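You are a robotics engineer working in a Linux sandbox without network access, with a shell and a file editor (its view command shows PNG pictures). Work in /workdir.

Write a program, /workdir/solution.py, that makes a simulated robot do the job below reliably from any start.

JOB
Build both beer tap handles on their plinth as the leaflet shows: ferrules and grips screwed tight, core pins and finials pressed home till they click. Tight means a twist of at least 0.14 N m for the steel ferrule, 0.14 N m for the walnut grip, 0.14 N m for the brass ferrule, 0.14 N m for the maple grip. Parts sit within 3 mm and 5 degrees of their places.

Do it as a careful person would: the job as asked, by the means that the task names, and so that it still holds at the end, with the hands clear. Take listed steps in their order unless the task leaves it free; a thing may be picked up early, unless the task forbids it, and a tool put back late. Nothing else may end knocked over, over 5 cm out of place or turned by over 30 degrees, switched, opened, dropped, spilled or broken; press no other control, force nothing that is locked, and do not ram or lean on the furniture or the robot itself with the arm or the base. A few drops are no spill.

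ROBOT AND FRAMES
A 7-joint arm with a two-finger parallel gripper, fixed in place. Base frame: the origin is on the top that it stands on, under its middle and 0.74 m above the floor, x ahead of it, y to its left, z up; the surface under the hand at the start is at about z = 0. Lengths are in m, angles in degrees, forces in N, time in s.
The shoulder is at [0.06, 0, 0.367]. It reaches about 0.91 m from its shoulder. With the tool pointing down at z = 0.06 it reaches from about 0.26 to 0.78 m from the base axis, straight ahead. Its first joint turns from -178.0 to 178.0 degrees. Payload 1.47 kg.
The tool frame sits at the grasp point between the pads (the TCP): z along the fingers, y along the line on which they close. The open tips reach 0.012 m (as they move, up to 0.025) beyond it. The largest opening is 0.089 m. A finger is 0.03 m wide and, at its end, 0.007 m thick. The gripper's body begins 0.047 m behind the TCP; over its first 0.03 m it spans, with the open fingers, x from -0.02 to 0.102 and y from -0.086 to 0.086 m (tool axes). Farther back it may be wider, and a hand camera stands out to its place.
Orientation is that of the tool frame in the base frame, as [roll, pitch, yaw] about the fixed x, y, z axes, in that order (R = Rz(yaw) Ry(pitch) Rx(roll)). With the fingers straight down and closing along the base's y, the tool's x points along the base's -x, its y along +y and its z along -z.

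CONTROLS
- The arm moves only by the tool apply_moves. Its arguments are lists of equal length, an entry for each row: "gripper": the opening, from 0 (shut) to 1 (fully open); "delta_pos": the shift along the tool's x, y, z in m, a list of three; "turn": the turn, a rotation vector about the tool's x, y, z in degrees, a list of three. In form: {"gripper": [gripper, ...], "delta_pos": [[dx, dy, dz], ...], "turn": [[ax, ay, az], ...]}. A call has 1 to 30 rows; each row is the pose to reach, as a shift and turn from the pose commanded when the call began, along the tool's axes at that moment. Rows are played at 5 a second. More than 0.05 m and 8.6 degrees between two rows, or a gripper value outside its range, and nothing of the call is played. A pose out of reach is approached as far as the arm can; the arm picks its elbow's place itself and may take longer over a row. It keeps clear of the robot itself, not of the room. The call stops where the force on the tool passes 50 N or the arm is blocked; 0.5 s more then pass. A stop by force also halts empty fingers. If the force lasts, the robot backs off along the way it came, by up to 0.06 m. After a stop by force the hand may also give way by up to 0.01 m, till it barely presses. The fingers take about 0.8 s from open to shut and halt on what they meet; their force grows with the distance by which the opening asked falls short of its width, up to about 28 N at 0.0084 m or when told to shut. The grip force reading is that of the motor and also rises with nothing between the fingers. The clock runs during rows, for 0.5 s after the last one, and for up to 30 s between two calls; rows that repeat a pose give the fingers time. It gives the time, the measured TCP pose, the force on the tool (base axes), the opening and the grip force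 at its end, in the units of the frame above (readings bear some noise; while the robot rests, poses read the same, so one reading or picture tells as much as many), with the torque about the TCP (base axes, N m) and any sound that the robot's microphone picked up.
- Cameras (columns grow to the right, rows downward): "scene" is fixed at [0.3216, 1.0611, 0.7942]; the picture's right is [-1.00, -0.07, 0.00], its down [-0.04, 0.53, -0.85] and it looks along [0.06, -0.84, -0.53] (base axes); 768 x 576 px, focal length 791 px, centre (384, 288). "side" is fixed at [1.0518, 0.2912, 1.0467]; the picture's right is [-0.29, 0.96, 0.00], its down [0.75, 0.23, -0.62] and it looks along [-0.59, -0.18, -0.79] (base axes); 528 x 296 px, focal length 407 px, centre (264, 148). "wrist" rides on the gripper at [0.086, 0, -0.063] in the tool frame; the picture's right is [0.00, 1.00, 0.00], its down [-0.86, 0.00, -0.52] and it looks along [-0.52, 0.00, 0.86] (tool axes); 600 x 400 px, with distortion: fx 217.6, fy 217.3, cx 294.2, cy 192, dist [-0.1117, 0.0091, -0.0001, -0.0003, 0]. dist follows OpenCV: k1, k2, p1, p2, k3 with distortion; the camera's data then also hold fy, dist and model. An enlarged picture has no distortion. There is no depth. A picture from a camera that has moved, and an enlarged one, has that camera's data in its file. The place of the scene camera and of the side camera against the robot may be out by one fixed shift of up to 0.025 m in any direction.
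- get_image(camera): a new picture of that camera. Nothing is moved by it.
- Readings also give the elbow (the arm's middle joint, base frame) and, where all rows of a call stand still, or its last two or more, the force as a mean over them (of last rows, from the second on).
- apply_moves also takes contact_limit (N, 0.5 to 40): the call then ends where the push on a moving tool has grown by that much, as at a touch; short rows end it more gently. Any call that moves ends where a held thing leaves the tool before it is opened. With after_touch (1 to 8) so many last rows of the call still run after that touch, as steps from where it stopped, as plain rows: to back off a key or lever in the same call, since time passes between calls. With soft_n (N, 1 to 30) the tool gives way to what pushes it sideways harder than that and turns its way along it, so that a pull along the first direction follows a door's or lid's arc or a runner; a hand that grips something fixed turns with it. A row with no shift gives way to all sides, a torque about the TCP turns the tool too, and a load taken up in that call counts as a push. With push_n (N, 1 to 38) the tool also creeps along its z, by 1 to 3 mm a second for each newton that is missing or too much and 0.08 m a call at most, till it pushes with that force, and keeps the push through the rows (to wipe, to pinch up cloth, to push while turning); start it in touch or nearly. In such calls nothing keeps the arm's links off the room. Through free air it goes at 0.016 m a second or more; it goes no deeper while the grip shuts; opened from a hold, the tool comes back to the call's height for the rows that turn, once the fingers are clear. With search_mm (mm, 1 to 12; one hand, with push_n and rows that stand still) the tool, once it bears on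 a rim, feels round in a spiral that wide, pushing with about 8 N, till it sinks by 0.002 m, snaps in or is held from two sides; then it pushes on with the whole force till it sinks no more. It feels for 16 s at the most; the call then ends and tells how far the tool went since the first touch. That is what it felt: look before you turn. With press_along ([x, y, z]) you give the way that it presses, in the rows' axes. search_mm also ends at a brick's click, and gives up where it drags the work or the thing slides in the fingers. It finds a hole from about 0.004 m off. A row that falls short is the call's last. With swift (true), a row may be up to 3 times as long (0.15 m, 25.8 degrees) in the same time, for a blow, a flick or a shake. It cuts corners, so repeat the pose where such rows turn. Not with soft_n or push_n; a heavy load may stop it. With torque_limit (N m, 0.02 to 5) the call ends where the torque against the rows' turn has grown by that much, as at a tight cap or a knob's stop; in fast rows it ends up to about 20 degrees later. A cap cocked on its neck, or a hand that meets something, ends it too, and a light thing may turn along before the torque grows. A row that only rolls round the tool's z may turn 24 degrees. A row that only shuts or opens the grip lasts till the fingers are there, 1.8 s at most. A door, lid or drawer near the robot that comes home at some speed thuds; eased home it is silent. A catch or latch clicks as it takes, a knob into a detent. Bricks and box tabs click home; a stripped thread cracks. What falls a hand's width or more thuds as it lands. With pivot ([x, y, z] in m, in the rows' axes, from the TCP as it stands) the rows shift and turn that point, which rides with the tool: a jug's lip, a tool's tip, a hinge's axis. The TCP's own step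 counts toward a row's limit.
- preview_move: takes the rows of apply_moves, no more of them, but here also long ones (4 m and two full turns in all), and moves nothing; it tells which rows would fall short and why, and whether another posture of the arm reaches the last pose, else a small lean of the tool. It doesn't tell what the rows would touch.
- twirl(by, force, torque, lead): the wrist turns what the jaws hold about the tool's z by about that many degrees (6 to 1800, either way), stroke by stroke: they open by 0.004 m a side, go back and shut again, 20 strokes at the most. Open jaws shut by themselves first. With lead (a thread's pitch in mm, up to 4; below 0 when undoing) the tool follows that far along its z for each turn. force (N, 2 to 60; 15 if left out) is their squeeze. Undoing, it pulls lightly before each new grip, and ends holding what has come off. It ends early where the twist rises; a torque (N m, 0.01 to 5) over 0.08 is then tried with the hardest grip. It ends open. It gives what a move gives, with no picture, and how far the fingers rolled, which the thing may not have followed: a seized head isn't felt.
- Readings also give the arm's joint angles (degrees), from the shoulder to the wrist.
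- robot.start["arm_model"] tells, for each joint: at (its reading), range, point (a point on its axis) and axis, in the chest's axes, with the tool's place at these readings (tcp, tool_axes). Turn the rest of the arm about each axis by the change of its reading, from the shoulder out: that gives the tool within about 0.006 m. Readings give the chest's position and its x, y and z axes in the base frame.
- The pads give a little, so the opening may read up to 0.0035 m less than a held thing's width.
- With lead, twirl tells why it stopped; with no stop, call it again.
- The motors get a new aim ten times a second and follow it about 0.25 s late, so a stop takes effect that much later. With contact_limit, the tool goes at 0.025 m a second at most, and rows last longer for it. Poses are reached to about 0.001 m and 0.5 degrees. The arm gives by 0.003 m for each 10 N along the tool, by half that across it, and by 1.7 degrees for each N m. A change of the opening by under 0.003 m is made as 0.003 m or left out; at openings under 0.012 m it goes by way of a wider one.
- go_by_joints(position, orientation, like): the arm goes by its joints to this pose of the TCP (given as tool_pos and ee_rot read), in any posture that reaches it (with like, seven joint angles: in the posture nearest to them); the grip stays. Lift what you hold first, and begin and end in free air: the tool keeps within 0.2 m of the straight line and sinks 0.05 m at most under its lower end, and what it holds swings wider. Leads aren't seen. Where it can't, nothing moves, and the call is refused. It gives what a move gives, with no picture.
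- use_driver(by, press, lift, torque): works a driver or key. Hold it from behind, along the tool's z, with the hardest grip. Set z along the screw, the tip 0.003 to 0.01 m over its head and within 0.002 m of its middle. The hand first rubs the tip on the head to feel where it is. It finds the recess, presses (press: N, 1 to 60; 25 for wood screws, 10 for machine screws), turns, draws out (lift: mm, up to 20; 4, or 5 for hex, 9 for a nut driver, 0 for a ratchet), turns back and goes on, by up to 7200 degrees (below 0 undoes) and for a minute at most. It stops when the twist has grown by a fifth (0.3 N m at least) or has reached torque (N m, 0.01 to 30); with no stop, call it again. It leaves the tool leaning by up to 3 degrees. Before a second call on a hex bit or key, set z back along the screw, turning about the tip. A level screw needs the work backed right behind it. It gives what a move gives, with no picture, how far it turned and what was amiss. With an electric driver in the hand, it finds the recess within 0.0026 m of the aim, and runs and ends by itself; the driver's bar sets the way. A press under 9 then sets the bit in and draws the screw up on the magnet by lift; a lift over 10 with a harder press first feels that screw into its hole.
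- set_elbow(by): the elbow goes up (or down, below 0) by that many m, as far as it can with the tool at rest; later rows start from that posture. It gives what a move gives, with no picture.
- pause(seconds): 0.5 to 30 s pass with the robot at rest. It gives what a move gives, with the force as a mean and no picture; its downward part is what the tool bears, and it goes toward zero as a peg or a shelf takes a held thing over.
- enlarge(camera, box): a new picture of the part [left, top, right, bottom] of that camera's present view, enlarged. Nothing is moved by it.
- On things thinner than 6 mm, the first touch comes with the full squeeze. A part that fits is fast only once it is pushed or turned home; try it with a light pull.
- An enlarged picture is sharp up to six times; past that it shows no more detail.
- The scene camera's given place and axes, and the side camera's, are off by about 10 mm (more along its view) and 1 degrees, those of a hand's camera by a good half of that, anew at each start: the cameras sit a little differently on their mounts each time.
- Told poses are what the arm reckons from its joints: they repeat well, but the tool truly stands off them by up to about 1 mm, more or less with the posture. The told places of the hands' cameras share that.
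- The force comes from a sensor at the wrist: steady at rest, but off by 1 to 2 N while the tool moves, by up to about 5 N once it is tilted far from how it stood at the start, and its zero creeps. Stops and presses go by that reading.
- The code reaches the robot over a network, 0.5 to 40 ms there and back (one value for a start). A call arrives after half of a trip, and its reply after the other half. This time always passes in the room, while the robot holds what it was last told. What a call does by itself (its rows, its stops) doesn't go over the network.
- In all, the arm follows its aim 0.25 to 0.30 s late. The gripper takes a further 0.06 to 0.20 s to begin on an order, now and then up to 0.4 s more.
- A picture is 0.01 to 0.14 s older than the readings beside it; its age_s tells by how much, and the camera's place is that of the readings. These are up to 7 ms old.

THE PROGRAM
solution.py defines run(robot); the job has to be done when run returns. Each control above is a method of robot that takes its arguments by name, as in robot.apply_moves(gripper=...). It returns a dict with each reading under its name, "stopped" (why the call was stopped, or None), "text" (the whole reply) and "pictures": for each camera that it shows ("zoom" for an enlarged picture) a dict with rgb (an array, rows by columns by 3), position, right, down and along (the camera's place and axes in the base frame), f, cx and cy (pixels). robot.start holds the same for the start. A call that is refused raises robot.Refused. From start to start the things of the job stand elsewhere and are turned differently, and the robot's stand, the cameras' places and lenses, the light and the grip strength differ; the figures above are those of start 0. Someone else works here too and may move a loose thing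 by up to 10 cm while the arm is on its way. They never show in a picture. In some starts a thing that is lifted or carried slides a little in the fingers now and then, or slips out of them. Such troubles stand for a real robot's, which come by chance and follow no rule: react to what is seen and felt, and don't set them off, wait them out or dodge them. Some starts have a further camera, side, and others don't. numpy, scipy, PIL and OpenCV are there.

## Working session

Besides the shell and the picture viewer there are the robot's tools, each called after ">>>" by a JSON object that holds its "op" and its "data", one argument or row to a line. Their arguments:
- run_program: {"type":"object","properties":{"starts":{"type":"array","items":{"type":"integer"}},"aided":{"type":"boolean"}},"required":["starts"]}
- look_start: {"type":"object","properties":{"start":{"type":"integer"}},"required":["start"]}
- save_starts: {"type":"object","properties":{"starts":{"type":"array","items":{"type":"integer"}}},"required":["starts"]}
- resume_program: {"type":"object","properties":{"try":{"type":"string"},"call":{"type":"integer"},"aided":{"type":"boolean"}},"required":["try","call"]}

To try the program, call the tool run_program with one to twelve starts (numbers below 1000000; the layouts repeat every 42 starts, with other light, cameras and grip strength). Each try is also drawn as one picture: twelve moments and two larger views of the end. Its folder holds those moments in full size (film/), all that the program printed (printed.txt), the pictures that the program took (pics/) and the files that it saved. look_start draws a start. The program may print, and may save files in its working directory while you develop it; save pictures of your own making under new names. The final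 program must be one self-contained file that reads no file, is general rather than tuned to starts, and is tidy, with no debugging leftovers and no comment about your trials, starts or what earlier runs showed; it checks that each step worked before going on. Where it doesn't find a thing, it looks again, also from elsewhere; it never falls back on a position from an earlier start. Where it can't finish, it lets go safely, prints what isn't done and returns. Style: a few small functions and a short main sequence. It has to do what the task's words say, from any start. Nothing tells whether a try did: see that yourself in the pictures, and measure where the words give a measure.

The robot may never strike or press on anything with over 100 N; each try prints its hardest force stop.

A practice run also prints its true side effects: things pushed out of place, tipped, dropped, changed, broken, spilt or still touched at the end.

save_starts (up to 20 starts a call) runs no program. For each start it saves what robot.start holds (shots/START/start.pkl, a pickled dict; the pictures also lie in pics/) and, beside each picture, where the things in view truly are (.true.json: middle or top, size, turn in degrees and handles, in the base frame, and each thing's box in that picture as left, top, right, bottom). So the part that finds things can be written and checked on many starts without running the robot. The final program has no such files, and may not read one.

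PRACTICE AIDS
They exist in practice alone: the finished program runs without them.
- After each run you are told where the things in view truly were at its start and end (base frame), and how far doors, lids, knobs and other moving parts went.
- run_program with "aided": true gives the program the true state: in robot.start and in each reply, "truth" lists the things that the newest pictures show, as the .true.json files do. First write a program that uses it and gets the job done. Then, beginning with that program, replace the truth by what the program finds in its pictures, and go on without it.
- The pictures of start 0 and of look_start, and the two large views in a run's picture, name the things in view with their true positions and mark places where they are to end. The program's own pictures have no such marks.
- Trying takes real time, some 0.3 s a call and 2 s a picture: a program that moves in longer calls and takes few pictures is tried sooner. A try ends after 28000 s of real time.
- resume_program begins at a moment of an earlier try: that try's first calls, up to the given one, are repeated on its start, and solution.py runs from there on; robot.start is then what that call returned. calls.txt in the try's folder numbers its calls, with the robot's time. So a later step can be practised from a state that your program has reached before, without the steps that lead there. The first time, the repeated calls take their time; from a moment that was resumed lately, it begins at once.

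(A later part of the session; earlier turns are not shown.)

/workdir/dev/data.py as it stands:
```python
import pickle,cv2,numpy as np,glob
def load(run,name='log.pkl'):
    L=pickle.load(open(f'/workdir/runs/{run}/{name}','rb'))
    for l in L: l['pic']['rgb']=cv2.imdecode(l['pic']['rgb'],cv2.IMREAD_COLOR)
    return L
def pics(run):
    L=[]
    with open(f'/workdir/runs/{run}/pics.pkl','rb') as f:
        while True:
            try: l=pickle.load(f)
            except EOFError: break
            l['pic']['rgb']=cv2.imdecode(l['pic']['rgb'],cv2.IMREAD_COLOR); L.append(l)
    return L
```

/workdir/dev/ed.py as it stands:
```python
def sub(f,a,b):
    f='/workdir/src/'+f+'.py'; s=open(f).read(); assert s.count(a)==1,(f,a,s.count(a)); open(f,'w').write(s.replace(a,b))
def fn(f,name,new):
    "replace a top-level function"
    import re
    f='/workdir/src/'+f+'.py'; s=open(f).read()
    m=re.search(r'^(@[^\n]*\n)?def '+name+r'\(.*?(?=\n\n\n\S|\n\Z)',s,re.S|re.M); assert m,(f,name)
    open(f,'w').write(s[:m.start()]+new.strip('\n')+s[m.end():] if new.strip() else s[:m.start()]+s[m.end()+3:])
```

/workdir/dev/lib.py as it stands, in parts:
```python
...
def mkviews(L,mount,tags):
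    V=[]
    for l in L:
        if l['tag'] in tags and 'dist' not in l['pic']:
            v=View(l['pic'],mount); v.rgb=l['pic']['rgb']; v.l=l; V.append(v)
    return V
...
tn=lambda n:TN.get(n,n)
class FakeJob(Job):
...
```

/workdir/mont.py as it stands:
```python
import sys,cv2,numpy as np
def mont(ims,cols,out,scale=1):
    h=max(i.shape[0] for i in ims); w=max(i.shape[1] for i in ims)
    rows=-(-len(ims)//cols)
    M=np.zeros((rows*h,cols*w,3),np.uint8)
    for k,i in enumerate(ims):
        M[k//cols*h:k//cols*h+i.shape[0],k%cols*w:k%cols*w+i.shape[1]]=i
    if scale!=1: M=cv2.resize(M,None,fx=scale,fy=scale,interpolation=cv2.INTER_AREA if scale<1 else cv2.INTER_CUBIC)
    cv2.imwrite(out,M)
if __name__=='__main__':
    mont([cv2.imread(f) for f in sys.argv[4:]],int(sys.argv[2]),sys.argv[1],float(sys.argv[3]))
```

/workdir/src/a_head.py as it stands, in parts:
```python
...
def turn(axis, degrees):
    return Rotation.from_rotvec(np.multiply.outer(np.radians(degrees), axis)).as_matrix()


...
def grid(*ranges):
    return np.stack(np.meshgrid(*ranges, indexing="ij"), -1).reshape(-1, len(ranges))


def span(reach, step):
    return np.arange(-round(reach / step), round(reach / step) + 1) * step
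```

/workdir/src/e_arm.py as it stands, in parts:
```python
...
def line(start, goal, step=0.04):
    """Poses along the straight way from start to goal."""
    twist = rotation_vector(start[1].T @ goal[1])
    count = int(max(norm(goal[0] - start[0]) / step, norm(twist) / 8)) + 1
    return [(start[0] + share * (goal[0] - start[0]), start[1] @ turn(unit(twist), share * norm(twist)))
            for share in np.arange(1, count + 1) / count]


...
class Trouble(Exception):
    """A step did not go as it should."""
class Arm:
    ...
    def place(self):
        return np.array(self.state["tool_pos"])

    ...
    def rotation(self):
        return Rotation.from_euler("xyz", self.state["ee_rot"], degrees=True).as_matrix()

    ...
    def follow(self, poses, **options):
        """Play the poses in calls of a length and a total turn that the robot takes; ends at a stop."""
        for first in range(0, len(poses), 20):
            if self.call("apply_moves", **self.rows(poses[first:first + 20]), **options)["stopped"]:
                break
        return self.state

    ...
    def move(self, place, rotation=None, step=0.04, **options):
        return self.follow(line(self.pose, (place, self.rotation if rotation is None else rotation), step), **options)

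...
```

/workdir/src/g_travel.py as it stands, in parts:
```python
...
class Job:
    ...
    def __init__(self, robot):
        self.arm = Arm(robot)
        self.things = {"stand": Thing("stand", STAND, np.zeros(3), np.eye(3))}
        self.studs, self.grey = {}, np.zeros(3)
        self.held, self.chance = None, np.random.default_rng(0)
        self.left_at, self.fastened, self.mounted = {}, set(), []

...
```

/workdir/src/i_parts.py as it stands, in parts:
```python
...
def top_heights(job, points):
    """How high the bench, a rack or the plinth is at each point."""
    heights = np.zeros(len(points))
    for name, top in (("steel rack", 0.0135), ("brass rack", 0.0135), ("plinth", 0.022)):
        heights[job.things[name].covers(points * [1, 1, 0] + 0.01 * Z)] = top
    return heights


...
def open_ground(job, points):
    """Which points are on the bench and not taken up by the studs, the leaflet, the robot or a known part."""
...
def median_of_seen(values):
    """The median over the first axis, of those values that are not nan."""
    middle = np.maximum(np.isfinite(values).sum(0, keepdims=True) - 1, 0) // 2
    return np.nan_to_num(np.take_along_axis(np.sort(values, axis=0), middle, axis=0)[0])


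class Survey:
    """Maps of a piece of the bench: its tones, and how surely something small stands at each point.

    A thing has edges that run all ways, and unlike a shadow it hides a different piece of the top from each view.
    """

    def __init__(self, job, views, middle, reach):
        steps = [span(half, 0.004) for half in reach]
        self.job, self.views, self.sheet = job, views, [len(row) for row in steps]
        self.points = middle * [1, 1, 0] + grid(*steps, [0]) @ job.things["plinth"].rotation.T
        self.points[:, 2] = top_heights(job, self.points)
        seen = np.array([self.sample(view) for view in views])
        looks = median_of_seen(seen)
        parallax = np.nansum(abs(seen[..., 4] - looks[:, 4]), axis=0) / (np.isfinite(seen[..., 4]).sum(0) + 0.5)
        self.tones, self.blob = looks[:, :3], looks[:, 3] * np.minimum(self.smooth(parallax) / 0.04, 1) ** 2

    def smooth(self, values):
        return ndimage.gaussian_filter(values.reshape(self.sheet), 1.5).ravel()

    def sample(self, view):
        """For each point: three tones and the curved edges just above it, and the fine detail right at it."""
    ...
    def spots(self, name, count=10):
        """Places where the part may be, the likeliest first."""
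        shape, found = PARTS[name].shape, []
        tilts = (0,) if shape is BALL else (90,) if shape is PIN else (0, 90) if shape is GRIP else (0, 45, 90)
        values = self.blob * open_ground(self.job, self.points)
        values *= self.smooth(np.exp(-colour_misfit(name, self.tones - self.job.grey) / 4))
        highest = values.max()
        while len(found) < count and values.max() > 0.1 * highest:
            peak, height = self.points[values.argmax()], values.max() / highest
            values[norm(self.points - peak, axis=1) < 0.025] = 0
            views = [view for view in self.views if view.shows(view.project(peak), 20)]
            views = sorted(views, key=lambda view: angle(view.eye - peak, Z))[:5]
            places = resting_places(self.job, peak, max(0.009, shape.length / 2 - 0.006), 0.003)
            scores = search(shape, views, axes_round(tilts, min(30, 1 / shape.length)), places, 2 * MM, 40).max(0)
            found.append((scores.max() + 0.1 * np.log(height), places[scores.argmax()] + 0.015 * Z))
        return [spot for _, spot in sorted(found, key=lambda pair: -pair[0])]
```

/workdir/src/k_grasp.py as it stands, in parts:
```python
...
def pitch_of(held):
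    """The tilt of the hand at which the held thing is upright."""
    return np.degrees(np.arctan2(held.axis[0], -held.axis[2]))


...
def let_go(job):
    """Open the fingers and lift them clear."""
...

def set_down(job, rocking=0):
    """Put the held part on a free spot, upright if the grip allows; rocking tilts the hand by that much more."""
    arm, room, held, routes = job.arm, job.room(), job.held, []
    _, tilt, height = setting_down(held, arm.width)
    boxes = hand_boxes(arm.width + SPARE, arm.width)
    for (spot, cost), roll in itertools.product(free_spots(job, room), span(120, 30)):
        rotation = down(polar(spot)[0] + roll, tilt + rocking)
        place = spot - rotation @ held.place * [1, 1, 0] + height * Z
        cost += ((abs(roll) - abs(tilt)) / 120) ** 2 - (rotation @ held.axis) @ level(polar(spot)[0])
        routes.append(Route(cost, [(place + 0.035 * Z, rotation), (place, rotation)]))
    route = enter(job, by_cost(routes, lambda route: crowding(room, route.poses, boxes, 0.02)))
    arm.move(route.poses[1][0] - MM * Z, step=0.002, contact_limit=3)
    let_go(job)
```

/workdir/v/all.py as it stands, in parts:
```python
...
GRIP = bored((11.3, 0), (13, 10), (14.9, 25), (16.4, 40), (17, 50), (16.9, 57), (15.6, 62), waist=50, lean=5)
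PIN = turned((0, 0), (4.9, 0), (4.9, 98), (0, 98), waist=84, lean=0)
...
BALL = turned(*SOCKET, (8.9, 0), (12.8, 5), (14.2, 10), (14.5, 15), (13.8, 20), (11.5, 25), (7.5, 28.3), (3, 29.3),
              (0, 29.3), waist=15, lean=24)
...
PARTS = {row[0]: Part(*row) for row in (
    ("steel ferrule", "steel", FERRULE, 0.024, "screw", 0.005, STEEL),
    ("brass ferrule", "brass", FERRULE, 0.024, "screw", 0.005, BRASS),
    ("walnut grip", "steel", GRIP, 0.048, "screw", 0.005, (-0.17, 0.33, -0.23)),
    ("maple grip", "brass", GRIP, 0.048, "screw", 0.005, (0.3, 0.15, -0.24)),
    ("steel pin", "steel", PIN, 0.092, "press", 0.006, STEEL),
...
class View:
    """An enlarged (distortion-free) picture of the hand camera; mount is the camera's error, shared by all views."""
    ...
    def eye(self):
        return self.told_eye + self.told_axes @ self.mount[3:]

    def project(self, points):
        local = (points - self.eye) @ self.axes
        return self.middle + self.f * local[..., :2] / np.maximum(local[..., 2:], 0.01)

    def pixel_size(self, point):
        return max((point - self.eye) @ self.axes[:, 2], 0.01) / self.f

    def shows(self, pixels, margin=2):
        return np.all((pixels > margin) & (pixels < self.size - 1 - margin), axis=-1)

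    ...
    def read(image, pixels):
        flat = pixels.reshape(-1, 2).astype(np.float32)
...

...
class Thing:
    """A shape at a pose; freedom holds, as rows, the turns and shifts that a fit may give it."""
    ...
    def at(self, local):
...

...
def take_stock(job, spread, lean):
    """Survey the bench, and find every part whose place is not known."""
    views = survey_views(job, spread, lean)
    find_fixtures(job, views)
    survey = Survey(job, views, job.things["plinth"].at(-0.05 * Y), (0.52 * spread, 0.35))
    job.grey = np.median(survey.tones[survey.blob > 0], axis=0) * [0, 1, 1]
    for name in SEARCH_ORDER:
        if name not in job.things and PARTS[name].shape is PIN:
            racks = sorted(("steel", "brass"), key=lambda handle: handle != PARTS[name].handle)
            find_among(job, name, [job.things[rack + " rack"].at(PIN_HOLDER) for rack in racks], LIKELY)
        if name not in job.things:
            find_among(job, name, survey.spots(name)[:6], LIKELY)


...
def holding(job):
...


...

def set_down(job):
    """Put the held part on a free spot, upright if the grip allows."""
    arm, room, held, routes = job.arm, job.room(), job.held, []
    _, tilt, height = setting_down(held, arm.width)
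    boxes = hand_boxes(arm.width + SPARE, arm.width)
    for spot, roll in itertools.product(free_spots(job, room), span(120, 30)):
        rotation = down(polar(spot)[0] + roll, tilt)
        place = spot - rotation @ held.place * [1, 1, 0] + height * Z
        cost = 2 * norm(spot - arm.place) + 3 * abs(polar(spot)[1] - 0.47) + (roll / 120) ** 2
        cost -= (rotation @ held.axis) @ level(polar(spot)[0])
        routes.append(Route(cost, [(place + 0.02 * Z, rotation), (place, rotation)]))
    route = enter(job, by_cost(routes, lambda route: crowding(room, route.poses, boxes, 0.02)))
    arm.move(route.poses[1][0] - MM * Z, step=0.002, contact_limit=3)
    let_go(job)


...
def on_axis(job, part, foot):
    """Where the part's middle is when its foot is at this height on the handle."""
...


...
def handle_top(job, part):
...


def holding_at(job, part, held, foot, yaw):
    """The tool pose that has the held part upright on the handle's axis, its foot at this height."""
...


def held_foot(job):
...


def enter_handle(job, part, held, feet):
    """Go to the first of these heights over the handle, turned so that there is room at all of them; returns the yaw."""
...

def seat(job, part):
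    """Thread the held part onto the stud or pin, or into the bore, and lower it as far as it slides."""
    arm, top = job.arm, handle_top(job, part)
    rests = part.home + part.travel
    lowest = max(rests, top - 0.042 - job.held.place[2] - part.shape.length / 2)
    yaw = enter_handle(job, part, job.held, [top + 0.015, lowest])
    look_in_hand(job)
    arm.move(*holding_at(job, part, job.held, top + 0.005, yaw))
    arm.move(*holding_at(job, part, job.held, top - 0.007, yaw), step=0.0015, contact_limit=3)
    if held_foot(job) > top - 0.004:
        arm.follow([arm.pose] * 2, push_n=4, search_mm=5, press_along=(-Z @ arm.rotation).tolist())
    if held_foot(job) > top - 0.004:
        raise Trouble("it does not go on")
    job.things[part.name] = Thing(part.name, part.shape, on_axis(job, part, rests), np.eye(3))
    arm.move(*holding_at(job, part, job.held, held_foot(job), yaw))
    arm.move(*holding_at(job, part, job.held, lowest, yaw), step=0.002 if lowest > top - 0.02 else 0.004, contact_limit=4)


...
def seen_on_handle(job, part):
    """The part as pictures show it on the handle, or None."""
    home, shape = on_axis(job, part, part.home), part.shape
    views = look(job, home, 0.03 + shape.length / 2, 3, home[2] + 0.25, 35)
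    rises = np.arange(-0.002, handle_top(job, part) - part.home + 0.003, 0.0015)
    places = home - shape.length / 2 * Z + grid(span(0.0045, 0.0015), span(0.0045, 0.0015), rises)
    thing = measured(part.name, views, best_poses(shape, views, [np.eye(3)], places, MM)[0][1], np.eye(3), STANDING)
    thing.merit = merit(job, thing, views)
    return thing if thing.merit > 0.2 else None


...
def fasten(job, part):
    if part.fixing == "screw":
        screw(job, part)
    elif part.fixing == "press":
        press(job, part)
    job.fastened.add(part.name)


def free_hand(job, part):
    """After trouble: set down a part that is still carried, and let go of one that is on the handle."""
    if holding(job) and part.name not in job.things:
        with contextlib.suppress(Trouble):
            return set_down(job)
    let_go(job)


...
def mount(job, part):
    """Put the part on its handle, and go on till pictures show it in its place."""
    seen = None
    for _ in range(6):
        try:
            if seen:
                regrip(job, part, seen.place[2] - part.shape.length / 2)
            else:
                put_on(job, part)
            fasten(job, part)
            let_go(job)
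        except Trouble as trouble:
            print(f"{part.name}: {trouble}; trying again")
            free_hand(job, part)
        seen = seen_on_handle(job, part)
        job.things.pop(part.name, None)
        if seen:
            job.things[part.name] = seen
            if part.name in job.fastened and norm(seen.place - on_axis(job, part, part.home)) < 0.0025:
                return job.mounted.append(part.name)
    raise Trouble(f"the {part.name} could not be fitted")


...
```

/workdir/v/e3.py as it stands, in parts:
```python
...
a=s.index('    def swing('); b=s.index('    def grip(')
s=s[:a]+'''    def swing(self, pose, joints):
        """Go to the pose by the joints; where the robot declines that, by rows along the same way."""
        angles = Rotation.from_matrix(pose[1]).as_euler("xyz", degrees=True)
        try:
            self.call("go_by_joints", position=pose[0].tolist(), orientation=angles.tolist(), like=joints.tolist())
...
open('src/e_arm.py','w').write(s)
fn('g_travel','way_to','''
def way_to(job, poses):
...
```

```bash
cd /workdir && python3 - <<'E'
import sys; sys.path.insert(0,'dev')
from ed import *
sub('k_grasp','def set_down(job, rocking=0):','def set_down(job):')
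sub('k_grasp','upright if the grip allows; rocking tilts the hand by that much more."""','upright if the grip allows."""')
sub('k_grasp','tilt + rocking','tilt')
fn('l_build','seat','''
def seat(job, part):
    """Thread the held part onto the stud or pin, or into the bore, and lower it as far as it slides."""
    arm, top = job.arm, handle_top(job, part)
    rests = part.home + part.travel
    lowest = max(rests, top - 0.042 - job.held.place[2] - part.shape.length / 2)
    yaw = enter_handle(job, part, job.held, [top + 0.015, lowest])
    arm.move(*holding_at(job, part, job.held, top - 0.007, yaw), step=0.0015, contact_limit=3)
    if held_foot(job) > top - 0.004:
        arm.follow([arm.pose] * 2, push_n=4, search_mm=5, press_along=(-Z @ arm.rotation).tolist())
    if held_foot(job) > top - 0.003:
        raise Trouble("it does not go on")
    job.things[part.name] = Thing(part.name, part.shape, on_axis(job, part, rests), np.eye(3))
    arm.move(*holding_at(job, part, job.held, held_foot(job), yaw))
    arm.move(*holding_at(job, part, job.held, lowest, yaw), step=0.002 if lowest > top - 0.02 else 0.004, contact_limit=4)
''')
sub('l_build','return thing if thing.merit > 0.2 else None','return thing if thing.merit > 0.35 else None')
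sub('l_build','if holding(job) and part.name not in job.things:','if job.held is not None and job.arm.width > 0.003 and part.name not in job.things:')
sub('l_build','''    if part.fixing == "screw":
        let_go(job)''','''    if part.fixing == "screw" or part.fixing and abs(pitch_of(job.held)) > 31:
        let_go(job)''')
sub('l_build','''        job.things.pop(part.name, None)
        if seen:
            job.things[part.name] = seen
            if part.name in job.fastened and norm(seen.place - on_axis(job, part, part.home)) < 0.0025:
                return job.mounted.append(part.name)
''','''        if seen:
            job.things[part.name] = seen
            if part.name in job.fastened and norm(seen.place - on_axis(job, part, part.home)) < 0.0025:
                return job.mounted.append(part.name)
        elif part.name in job.things and norm((job.things[part.name].place - job.studs[part.handle])[:2]) < 0.01:
            del job.things[part.name]
''')
sub('l_build','''    seen = None
    for _ in range(6):''','''    seen = None
    for _ in range(8):''')
E
grep "inspect\|stock" runs/022_start9/events.txt | sed -n '/^6[0-9][0-9]\|^7[0-9][0-9]\|^[89][0-9][0-9]/p' | cut -c1-150; grep "inspect\|stock" runs/022_start15/events.txt | sed -n '/^[5-9][0-9][0-9]/p' | cut -c1-150 | head -12
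```

```text
609 inspect steel pin: steel pin at [426.5  -5.2  47.4] tilt 21 sc 0.22 m -0.58 err [-148.5   34.8   42.4] tt 90
655 inspect steel pin: steel pin at [621.4  25.8  19.8] tilt 70 sc 0.30 m -0.72 err [46.4 65.8 14.8] tt 90
658 take/inspect/look go_by_joints REFUSED it found no way there; nothing moved
664 inspect steel pin: steel pin at [ 286.  -289.1   62. ] tilt 0 sc 0.47 m 0.00 err [-289.  -249.1   57. ] tt 90
670 inspect steel pin: steel pin at [639.8 115.    5.8] tilt 90 sc 0.39 m 0.11 err [ 64.8 155.    0.8] tt 90
676 inspect steel pin: steel pin at [591.7 -82.4  22.4] tilt 71 sc 0.32 m 0.14 err [ 16.7 -42.4  17.4] tt 90
679 take/inspect/look go_by_joints REFUSED it found no way there; nothing moved
684 inspect steel pin: steel pin at [ 312.2 -195.    11.7] tilt 94 sc 0.31 m 0.01 err [-262.8 -155.     6.7] tt 90
690 inspect steel pin: steel pin at [558.1 199.1  12.4] tilt 90 sc 0.31 m -0.04 err [-16.9 239.1   7.4] tt 90
696 inspect steel pin: steel pin at [ 160.4 -116.7   12.9] tilt 90 sc 0.43 m 0.12 err [-414.6  -76.7    7.9] tt 90
702 inspect steel pin: steel pin at [ 163.6 -114.4   13.3] tilt 90 sc 0.44 m 0.20 err [-411.4  -74.4    8.3] tt 90
702 stock taken t=1317.3 missing ['steel pin']
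742 inspect steel pin: steel pin at [619.2  26.8  35. ] tilt 44 sc 0.26 m -0.71 err [44.2 66.8 30. ] tt 90
748 inspect steel pin: steel pin at [ 285.9 -289.    61.1] tilt 0 sc 0.50 m 0.00 err [-289.1 -249.    56.1] tt 90
754 inspect steel pin: steel pin at [595.4 -75.9  19.7] tilt 85 sc 0.35 m 0.16 err [ 20.4 -35.9  14.7] tt 90
757 take/inspect/look go_by_joints REFUSED it found no way there; nothing moved
762 inspect steel pin: steel pin at [ 284.5 -160.3   21.8] tilt 70 sc 0.26 m -0.03 err [-290.5 -120.3   16.8] tt 90
768 inspect steel pin: steel pin at [551.9 205.6  11.1] tilt 90 sc 0.32 m 0.04 err [-23.1 245.6   6.1] tt 90
773 take/inspect/look go_by_joints REFUSED it found no way there; nothing moved
776 inspect steel pin: steel pin at [ 260.4 -126.9   23.5] tilt 68 sc 0.24 m 0.05 err [-314.6  -86.9   18.5] tt 90
782 inspect steel pin: steel pin at [ 418.8 -262.3   23.3] tilt 77 sc 0.52 m 0.27 err [-156.2 -222.3   18.3] tt 90
788 inspect steel pin: steel pin at [591.5 -79.6  21.8] tilt 71 sc 0.41 m 0.19 err [ 16.5 -39.6  16.8] tt 90
788 stock taken t=1460.5 missing []
811 inspect steel pin: steel pin at [ 424.4 -259.6   20.1] tilt 74 sc 0.40 m 0.15 err [-150.6 -219.6   15.1] tt 90
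859 inspect steel pin: steel pin at [620.5  24.9  19.7] tilt 70 sc 0.31 m -0.68 err [45.5 64.9 14.7] tt 90
862 take/inspect/look go_by_joints REFUSED it found no way there; nothing moved
867 inspect steel pin: steel pin at [ 285.9 -289.    61.4] tilt 0 sc 0.49 m 0.00 err [-289.1 -249.    56.4] tt 90
873 inspect steel pin: steel pin at [630.8 123.5   5.2] tilt 90 sc 0.40 m 0.11 err [ 55.8 163.5   0.2] tt 90
879 inspect steel pin: steel pin at [ 294.1 -171.6   12.3] tilt 87 sc 0.33 m -0.08 err [-280.9 -131.6    7.3] tt 90
885 inspect steel pin: steel pin at [ 401.5 -287.7    7.1] tilt 87 sc 0.45 m 0.19 err [-173.5 -247.7    2.1] tt 90
891 inspect steel pin: steel pin at [ 264.2 -126.3   25.4] tilt 67 sc 0.33 m -0.10 err [-310.8  -86.3   20.4] tt 90
897 inspect steel pin: steel pin at [438.3 112.5  13.4] tilt 90 sc 0.37 m -0.04 err [-136.7  152.5    8.4] tt 90
903 inspect steel pin: steel pin at [158.9 190.8   2.1] tilt 89 sc 0.17 m 0.01 err [-416.1  230.8   -2.9] tt 90
903 stock taken t=1631.8 missing ['steel pin']
943 inspect steel pin: steel pin at [617.2  24.2  35.2] tilt 46 sc 0.25 m -0.71 err [42.2 64.2 30.2] tt 90
949 inspect steel pin: steel pin at [ 285.8 -289.1   61.2] tilt 0 sc 0.51 m 0.00 err [-289.2 -249.1   56.2] tt 90
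955 inspect steel pin: steel pin at [600.3 -73.   18.1] tilt 84 sc 0.34 m 0.13 err [ 25.3 -33.   13.1] tt 90
958 take/inspect/look go_by_joints REFUSED it found no way there; nothing moved
963 inspect steel pin: steel pin at [ 289.  -162.9   11.7] tilt 93 sc 0.30 m 0.04 err [-286.  -122.9    6.7] tt 90
968 take/inspect/look go_by_joints REFUSED it found no way there; nothing moved
972 inspect steel pin: steel pin at [ 267.  -128.8   10.6] tilt 90 sc 0.23 m 0.06 err [-308.   -88.8    5.6] tt 90
978 inspect steel pin: steel pin at [573.5 -40.    5.3] tilt 90 sc 0.60 m 0.44 err [-1.5 -0.   0.3] tt 90
978 stock taken t=1755.8 missing []
545 inspect steel pin: steel pin at [309.4 212.6  49.9] tilt 22 sc 0.25 m -0.52 err [-122.6  -24.4   44.9] tt 90
595 inspect steel pin: steel pin at [401.6 410.1  59.7] tilt 22 sc 0.30 m -1.01 err [-30.4 173.1  54.7] tt 90
601 inspect steel pin: steel pin at [405.3 -76.3  61.6] tilt 0 sc 0.46 m 0.00 err [ -26.7 -313.3   56.6] tt 90
607 inspect steel pin: steel pin at [433.7 236.2   2.4] tilt 90 sc 0.52 m 0.35 err [ 1.7 -0.8 -2.6] tt 90
615 inspect steel pin: steel pin at [432.9 236.6   4.5] tilt 89 sc 0.54 m 0.37 err [ 0.9 -0.4 -0.5] tt 90
621 inspect steel pin: steel pin at [433.7 236.1   1.2] tilt 90 sc 0.49 m 0.33 err [ 1.7 -0.9 -3.8] tt 90
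627 inspect steel pin: steel pin at [372.8 494.5   4. ] tilt 90 sc 0.40 m 0.18 err [-59.2 257.5  -1. ] tt 90
633 inspect steel pin: steel pin at [383.1  -1.7  15.6] tilt 89 sc 0.36 m 0.19 err [ -48.9 -238.7   10.6] tt 90
639 inspect steel pin: steel pin at [352.7 203.5  23.8] tilt 72 sc 0.36 m -0.34 err [-79.3 -33.5  18.8] tt 90
639 stock taken t=1218.2 missing []
713 inspect steel pin: steel pin at [401.2 418.   48. ] tilt 24 sc 0.30 m -1.01 err [-30.8 181.   43. ] tt 90
719 inspect steel pin: steel pin at [405.5 -76.1  61.1] tilt 0 sc 0.47 m 0.00 err [ -26.5 -313.1   56.1] tt 90
```

```bash
cd /workdir && cat > dev/n1.py <<'E'
from lib import *
ims=[]
for run,lo,hi,P in (('022_start9',609,655,(.575,-.04,.005)),('022_start15',545,595,(.432,.237,.005))):
    L=[l for l in pics(run) if lo<l['n']<hi and 'survey' in l['tag']]
    V=mkviews(L,L[0]['mount'],{l['tag'] for l in L}); P=np.array(P)
    k=0
    for v in V:
        px=v.project(P)
        if v.shows(px,10) and k<5:
            k+=1; h=.08/v.pixel_size(P)
            ims.append(cv2.warpAffine(v.rgb[...,::-1],np.array([[150/h,0,150-px[0]*150/h],[0,150/h,150-px[1]*150/h]]),(300,300)))
    while len(ims)%5: ims.append(ims[0]*0)
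mont(ims,5,'v/a.png')
E
python3 dev/n1.py
```

```text
(no output)
```

View /workdir/v/a.png

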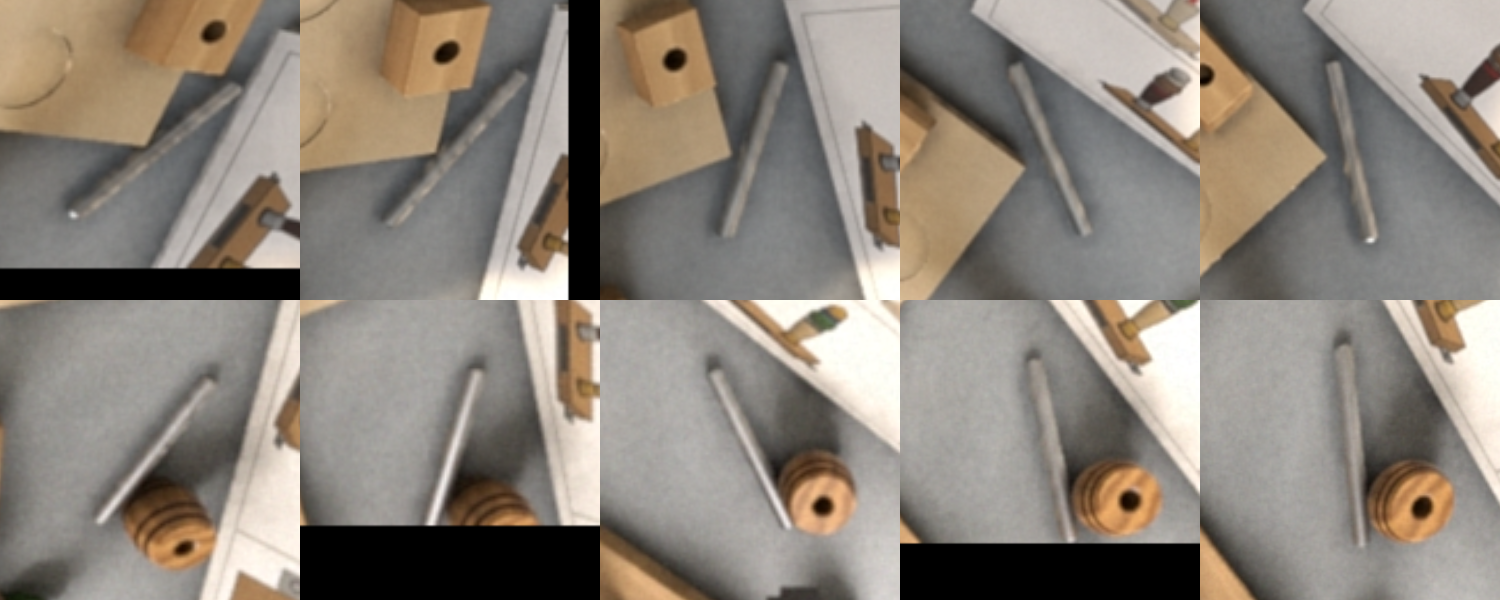

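```bash
cd /workdir && python3 - <<'E'
import sys; sys.path.insert(0,'dev')
from ed import *
s=open('src/i_parts.py').read()
s=s.replace('''        tilts = (0,) if shape is BALL else (90,) if shape is PIN else (0, 90) if shape is GRIP else (0, 45, 90)
''','''        tilts = (0,) if shape is BALL else (0, 90) if shape is GRIP else (0, 45, 90)
''')
s+='''

def pin_spots(job, views, middle, reach, count=8):
    """Places where a pin may lie: the middles of narrow stripes that run as far as a pin is long."""
    steps = [span(half, 0.002) for half in reach]
    points = middle * [1, 1, 0] + grid(*steps, [0]) @ job.things["plinth"].rotation.T
    points[:, 2] = top_heights(job, points) + PIN.radius
    seen = []
    for view in views:
        pixels = view.project(points)
        seen.append(np.where(view.shows(pixels, 8), view.read(view.tones[..., 0], pixels), np.float32("nan")))
    light, stripes = median_of_seen(np.array(seen)).reshape(len(steps[0]), -1), 0
    cells = grid(*map(np.arange, light.shape[::-1])).reshape(*light.shape[::-1], 2).transpose(1, 0, 2)
    for along, across in turn(Z, np.arange(0, 180, 4))[:, :2, :2]:
        stroke = cv2.line(np.zeros((19, 19), np.float32), *np.int32((9 + np.outer([-8, 8], along)) * 16), 1, shift=4)
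        mean = cv2.filter2D(light, -1, stroke / stroke.sum())
        left, right = (mean - View.read(mean, cells + side * across) for side in (-2.8, 2.8))
        ridge = np.minimum(abs(left), abs(right)) * (left * right > 0)
        stripes = np.maximum(stripes, np.min([View.read(ridge, cells + third * along) for third in (-16, 0, 16)], axis=0))
    values, found = stripes.ravel() * open_ground(job, points), []
    for _ in range(count):
        found.append(points[values.argmax()])
        values[norm(points - found[-1], axis=1) < 0.05] = 0
    return found
'''
open('src/i_parts.py','w').write(s)
E
cat > dev/n2.py <<'E'
from lib import *
for run,los,P in (('022_start9',((609,655),(702,742),(811,859),(903,943)),(.575,-.04,.005)),('022_start15',((545,595),(663,713),(779,830)),(.432,.237,.005))):
    A=pics(run)
    for lo,hi in los:
        L=[l for l in A if lo<l['n']<hi and 'survey' in l['tag']]
        V=mkviews(L,L[0]['mount'],{l['tag'] for l in L}); job=FakeJob(L[0]['things']); t=time.time()
        f=pin_spots(job,V,job.things['plinth'].at(-.05*Y),(.52,.35))
        print(run,lo,len(V),[int(norm((p-P)[:2])*1000) for p in f],round(time.time()-t,1))
E
python3 dev/n2.py
```

```text
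022_start9 609 18 [332, 315, 306, 395, 249, 192, 97, 130] 2.5
022_start9 702 17 [203, 701, 166, 253, 304, 209, 318, 335] 2.3
022_start9 811 18 [332, 310, 305, 711, 395, 97, 220, 236] 2.2
022_start9 903 17 [248, 304, 202, 164, 325, 203, 391, 140] 1.7
022_start15 545 18 [248, 281, 310, 291, 291, 270, 318, 123] 1.8
022_start15 663 18 [260, 300, 245, 318, 270, 290, 287, 81] 1.7
022_start15 779 18 [260, 289, 317, 298, 274, 245, 261, 320] 1.7
```

```bash
cd /workdir && cat > dev/n3.py <<'E'
from lib import *
import inspect as I_
src=open('src/i_parts.py').read(); src=src[src.index('def pin_spots'):].replace('    return found','    return found,light,stripes,values,points')
exec(src)
ims=[]
for run,lo,hi,P in (('022_start9',609,655,(.575,-.04,.005)),('022_start15',545,595,(.432,.237,.005))):
        L=[l for l in pics(run) if lo<l['n']<hi and 'survey' in l['tag']]
        V=mkviews(L,L[0]['mount'],{l['tag'] for l in L}); job=FakeJob(L[0]['things'])
        f,light,st,val,pts=pin_spots(job,V,job.things['plinth'].at(-.05*Y),(.52,.35))
        i=np.unravel_index(norm(pts-P,axis=1).argmin(),light.shape)
        for m in ((light-3.3)*110,st*open_ground(job,pts).reshape(st.shape)*1000):
            im=cv2.cvtColor(np.clip(m,0,255).astype(np.uint8),cv2.COLOR_GRAY2BGR); cv2.circle(im,(int(i[1]),int(i[0])),30,(0,255,0))
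            ims.append(np.ascontiguousarray(np.rot90(im)))
mont(ims,2,'v/a.png',1.5)
E
python3 dev/n3.py
```

```text
(no output)
```

View /workdir/v/a.png

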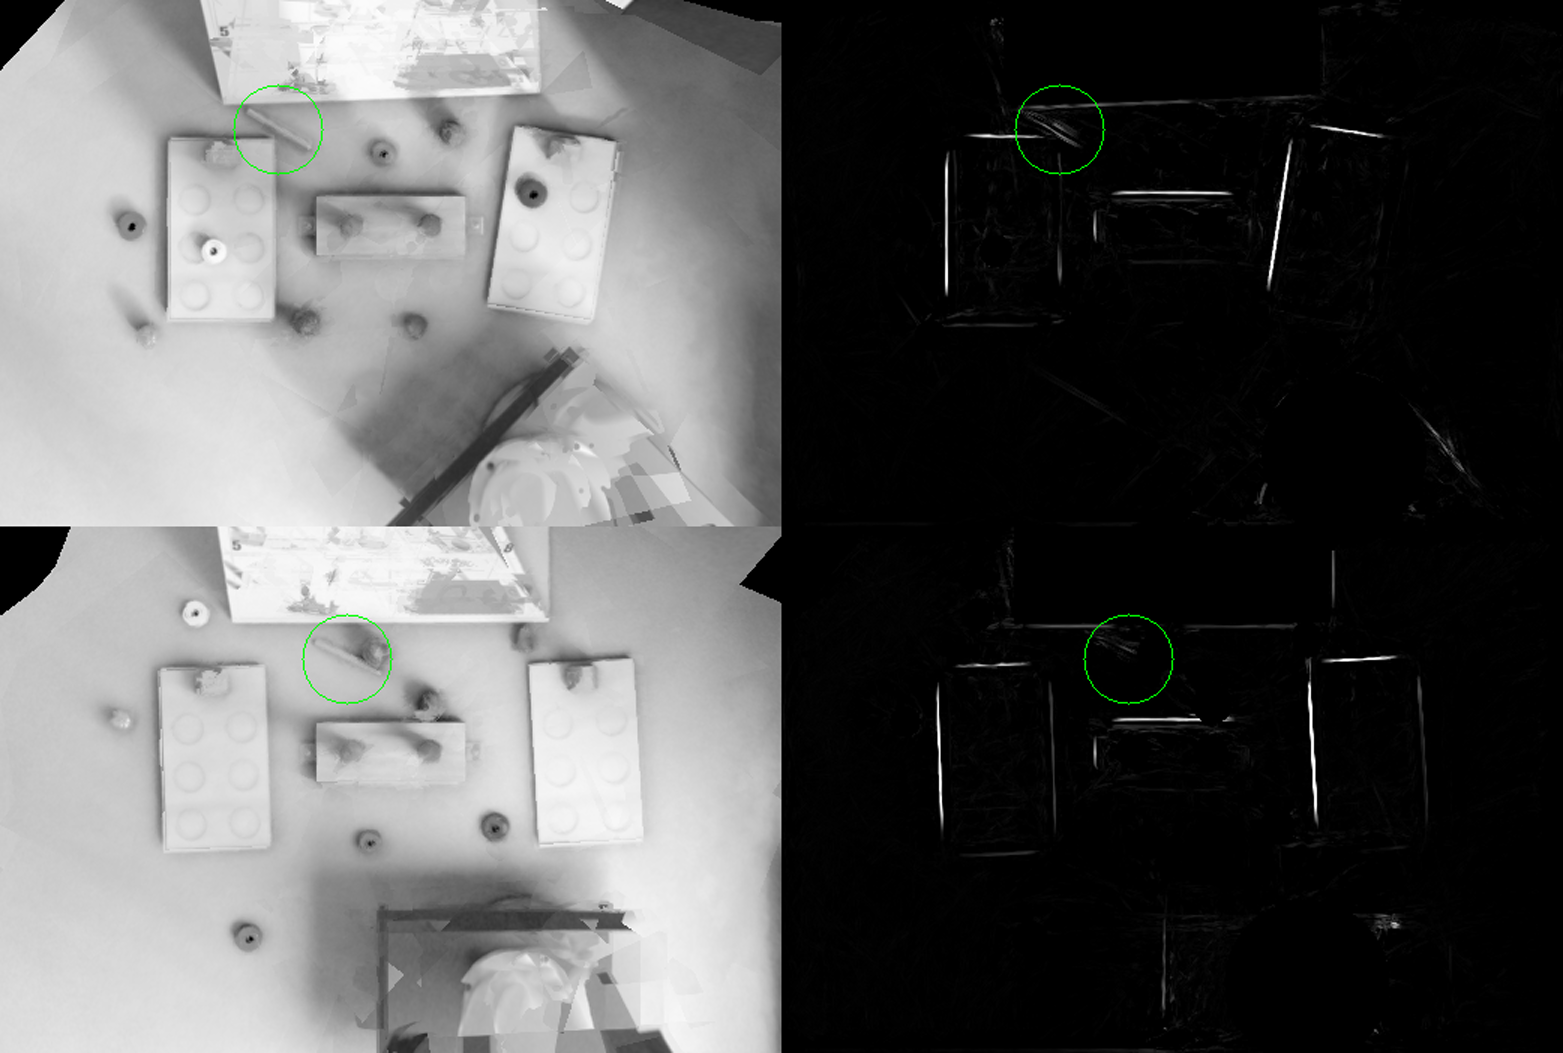

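```bash
cd /workdir && python3 - <<'E'
import sys; sys.path.insert(0,'dev')
from ed import *
fn('i_parts','pin_spots','''
def pin_spots(job, views, count=5):
    """Places where a pin may have fallen: narrow stripes of its length that the first survey did not show."""
    steps = span(0.6, 0.002), span(0.35, 0.002) - 0.05
    points = job.things["plinth"].at(grid(*steps, [0]))
    points[:, 2] = top_heights(job, points) + PIN.radius
    seen = [np.where(view.shows(pixels := view.project(points), 8), view.read(view.tones[..., 0], pixels), np.float32("nan"))
            for view in views]
    job.maps.append(median_of_seen(np.array(seen)).reshape(len(steps[0]), -1))
    change, stripes = job.maps[-1] - job.maps[0], 0
    cells = np.dstack(np.meshgrid(*map(np.arange, change.shape[::-1])))
    for along, across in turn(Z, np.arange(0, 180, 4))[:, :2, :2]:
        stroke = cv2.line(np.zeros((19, 19), np.float32), *np.int32((9 + np.outer([-8, 8], along)) * 16), 1, shift=4)
        mean = cv2.filter2D(change, -1, stroke / stroke.sum())
        left, right = (mean - View.read(mean, cells + side * across) for side in (-2.8, 2.8))
        ridge = np.minimum(abs(left), abs(right)) * (left * right > 0)
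        stripes += 0
        stripes = np.maximum(stripes, np.min([View.read(ridge, cells + third * along) for third in (-16, 0, 16)], axis=0))
    values, found = stripes.ravel() * open_ground(job, points), []
    while len(found) < count and values.any():
        found.append(points[values.argmax()])
        values[norm(points - found[-1], axis=1) < 0.05] = 0
    return found
'''.replace("        stripes += 0\n",""))
E
cat > dev/n2.py <<'E'
from lib import *
src=open('src/i_parts.py').read(); src=src[src.index('def pin_spots'):].replace('    return found','    return found,change,stripes,points')
exec(src); ims=[]
for run,los,P in (('022_start9',((0,100),(609,655),(702,742),(811,859),(903,943)),(.575,-.04,.005)),('022_start15',((0,100),(545,595),(663,713),(779,830)),(.432,.237,.005))):
    A=pics(run); maps=[]
    for lo,hi in los:
        L=[l for l in A if lo<l['n']<hi and 'survey' in l['tag']]
        V=mkviews(L,L[0]['mount'],{l['tag'] for l in L}); job=FakeJob(L[0]['things']); t=time.time(); job.maps=maps
        f,light,st,pts=pin_spots(job,V)
        print(run,lo,len(V),[int(norm((p-P)[:2])*1000) for p in f],round(time.time()-t,1))
        if lo in (609,545):
          i=np.unravel_index(norm(pts-P,axis=1).argmin(),light.shape)
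          for m in (light*300+128,st*open_ground(job,pts).reshape(st.shape)*1000):
            im=cv2.cvtColor(np.clip(m,0,255).astype(np.uint8),cv2.COLOR_GRAY2BGR); cv2.circle(im,(int(i[1]),int(i[0])),30,(0,255,0))
            ims.append(np.ascontiguousarray(np.rot90(im)))
mont(ims,2,'v/a.png',1.2)
E
python3 dev/n2.py
```

```text
022_start9 0 18 [] 1.4
022_start9 609 18 [415, 380, 352, 545, 521] 1.5
022_start9 702 17 [512, 335, 73, 718, 107] 1.5
022_start9 811 18 [408, 375, 349, 518, 233] 1.5
022_start9 903 17 [512, 524, 144, 335, 698] 1.4
022_start15 0 18 [] 1.3
022_start15 545 18 [670, 640, 418, 460, 287] 1.5
022_start15 663 18 [639, 418, 289, 518, 90] 1.4
022_start15 779 18 [640, 417, 516, 453, 312] 1.6
```

View /workdir/v/a.png

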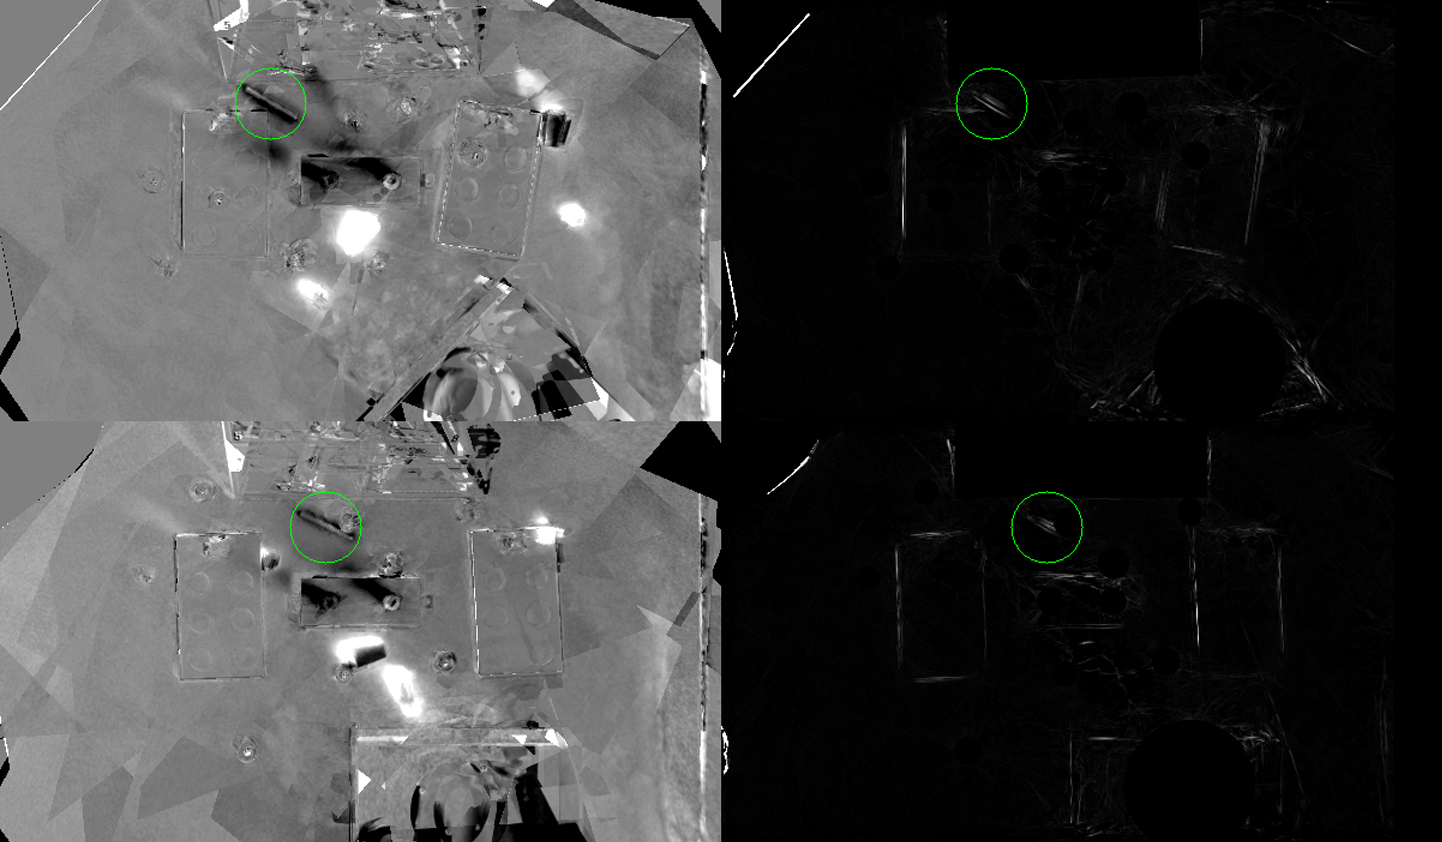

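```bash
cd /workdir && python3 - <<'E'
import sys; sys.path.insert(0,'dev')
from ed import *
fn('i_parts','pin_spots','')
s=open('src/i_parts.py').read().rstrip('\n')+'\n'
s=s.replace('''        tilts = (0,) if shape is BALL else (0, 90) if shape is GRIP else (0, 45, 90)
''','''        tilts = (0,) if shape is BALL else (0, 90) if shape in (GRIP, PIN) else (0, 45, 90)
''')
a=s.index('    def __init__(self, job, views, middle, reach):'); b=s.index('    def smooth(')
s=s[:a]+'''    def __init__(self, job, views):
        steps = span(0.6, 0.004), span(0.35, 0.004) - 0.05
        self.job, self.views, self.sheet = job, views, [len(row) for row in steps]
        self.points = job.things["plinth"].at(grid(*steps, [0]))
        self.points[:, 2] = top_heights(job, self.points)
        seen = np.array([self.sample(view) for view in views])
        looks, count = median_of_seen(seen), np.isfinite(seen[..., 4]).sum(0)
        parallax = np.nansum(abs(seen[..., 4] - looks[:, 4]), axis=0) / (count + 0.5)
        self.tones, self.blob = looks[:, :3], looks[:, 3] * np.minimum(self.smooth(parallax) / 0.04, 1) ** 2
        detail = self.smooth(np.nansum(abs(seen[..., 4]), axis=0) / (count + 0.5))
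        job.first_detail = detail if job.first_detail is None else job.first_detail
        self.news = np.maximum(detail - 1.3 * job.first_detail, 0) * (job.first_detail > 0)

'''+s[b:]
s=s.replace('Maps of a piece of the bench:','Maps of the bench:')
open('src/i_parts.py','w').write(s)
sub('g_travel','self.studs, self.grey = {}, np.zeros(3)','self.studs, self.grey, self.first_detail = {}, np.zeros(3), None')
sub('j_stock','Survey(job, views, job.things["plinth"].at(-0.05 * Y), (0.52 * spread, 0.35))','Survey(job, views)')
E
tail -5 src/i_parts.py
cat > dev/n2.py <<'E'
from lib import *
ims=[]
def surveys(A):
    out=[];prev=False
    for l in A:
        s='survey' in l['tag']
        if s and not prev: out.append([])
        if s: out[-1].append(l)
        prev=s
    return out
for run in sys.argv[1:]:
    A=pics(run); fd=None; done=set()
    for L in surveys(A):
        job=FakeJob(L[0]['things']); job.first_detail=fd
        miss=[n for n in PARTS if n not in job.things]
        if fd is not None and (miss[0],len(L[0]['mounted'])) in done and miss[0]!='steel pin': continue
        V=mkviews(L,L[0]['mount'],{l['tag'] for l in L})
        S=Survey(job,V); first=fd is None; fd=job.first_detail
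        if first: continue
        n=miss[0]; done.add((n,len(L[0]['mounted'])))
        P=np.array([u['centre'] for l in L for u in l['truth'] if u['name']==tn(n)][-1]); g=open_ground(job,S.points); near=norm((S.points-P)[:,:2],axis=1)<PARTS[n].shape.length/2+.005
        print(run,L[0]['n'],n,'blob %.4f/%.4f'%((S.blob*g)[near].max(),(S.blob*g)[~near].max()),'news %.4f/%.4f'%((S.news*g)[near].max(),(S.news*g)[~near].max()))
        i=np.unravel_index(norm(S.points-P,axis=1).argmin(),S.sheet)
        im=cv2.cvtColor(np.clip((S.news*g).reshape(S.sheet)*5000,0,255).astype(np.uint8),cv2.COLOR_GRAY2BGR); cv2.circle(im,(int(i[1]),int(i[0])),16,(0,255,0))
        ims.append(np.ascontiguousarray(np.rot90(im)))
mont(ims,4,'v/a.png',1.2)
E
python3 dev/n2.py 022_start9 022_start15 022_start1 022_start6
```

```text
            views = sorted(views, key=lambda view: angle(view.eye - peak, Z))[:5]
            places = resting_places(self.job, peak, max(0.009, shape.length / 2 - 0.006), 0.003)
            scores = search(shape, views, axes_round(tilts, min(30, 1 / shape.length)), places, 2 * MM, 40).max(0)
            found.append((scores.max() + 0.1 * np.log(height), places[scores.argmax()] + 0.015 * Z))
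        return [spot for _, spot in sorted(found, key=lambda pair: -pair[0])]
022_start9 193 steel ferrule blob 0.1344/0.0872 news 0.2139/0.1615
022_start9 438 maple grip blob 0.0951/0.0925 news 0.0000/0.1224
022_start9 611 steel pin blob 0.0487/0.0946 news 0.0957/0.1055
022_start9 704 steel pin blob 0.0428/0.0812 news 0.0914/0.1015
022_start9 813 steel pin blob 0.0473/0.0898 news 0.0953/0.1680
022_start9 905 steel pin blob 0.0404/0.0743 news 0.0941/0.1146
022_start15 195 steel ferrule blob 0.0947/0.1091 news 0.1036/0.1375
022_start15 547 steel pin blob 0.0717/0.1021 news 0.0460/0.1509
022_start15 665 steel pin blob 0.0685/0.0934 news 0.0455/0.2134
022_start15 781 steel pin blob 0.0738/0.1039 news 0.0457/0.2081
022_start1 222 steel ferrule blob 0.0942/0.0976 news 0.2050/0.1624
022_start1 383 brass ferrule blob 0.1053/0.0988 news 0.1373/0.1265
022_start6 282 brass ferrule blob 0.0982/0.0923 news 0.1861/0.1440
```

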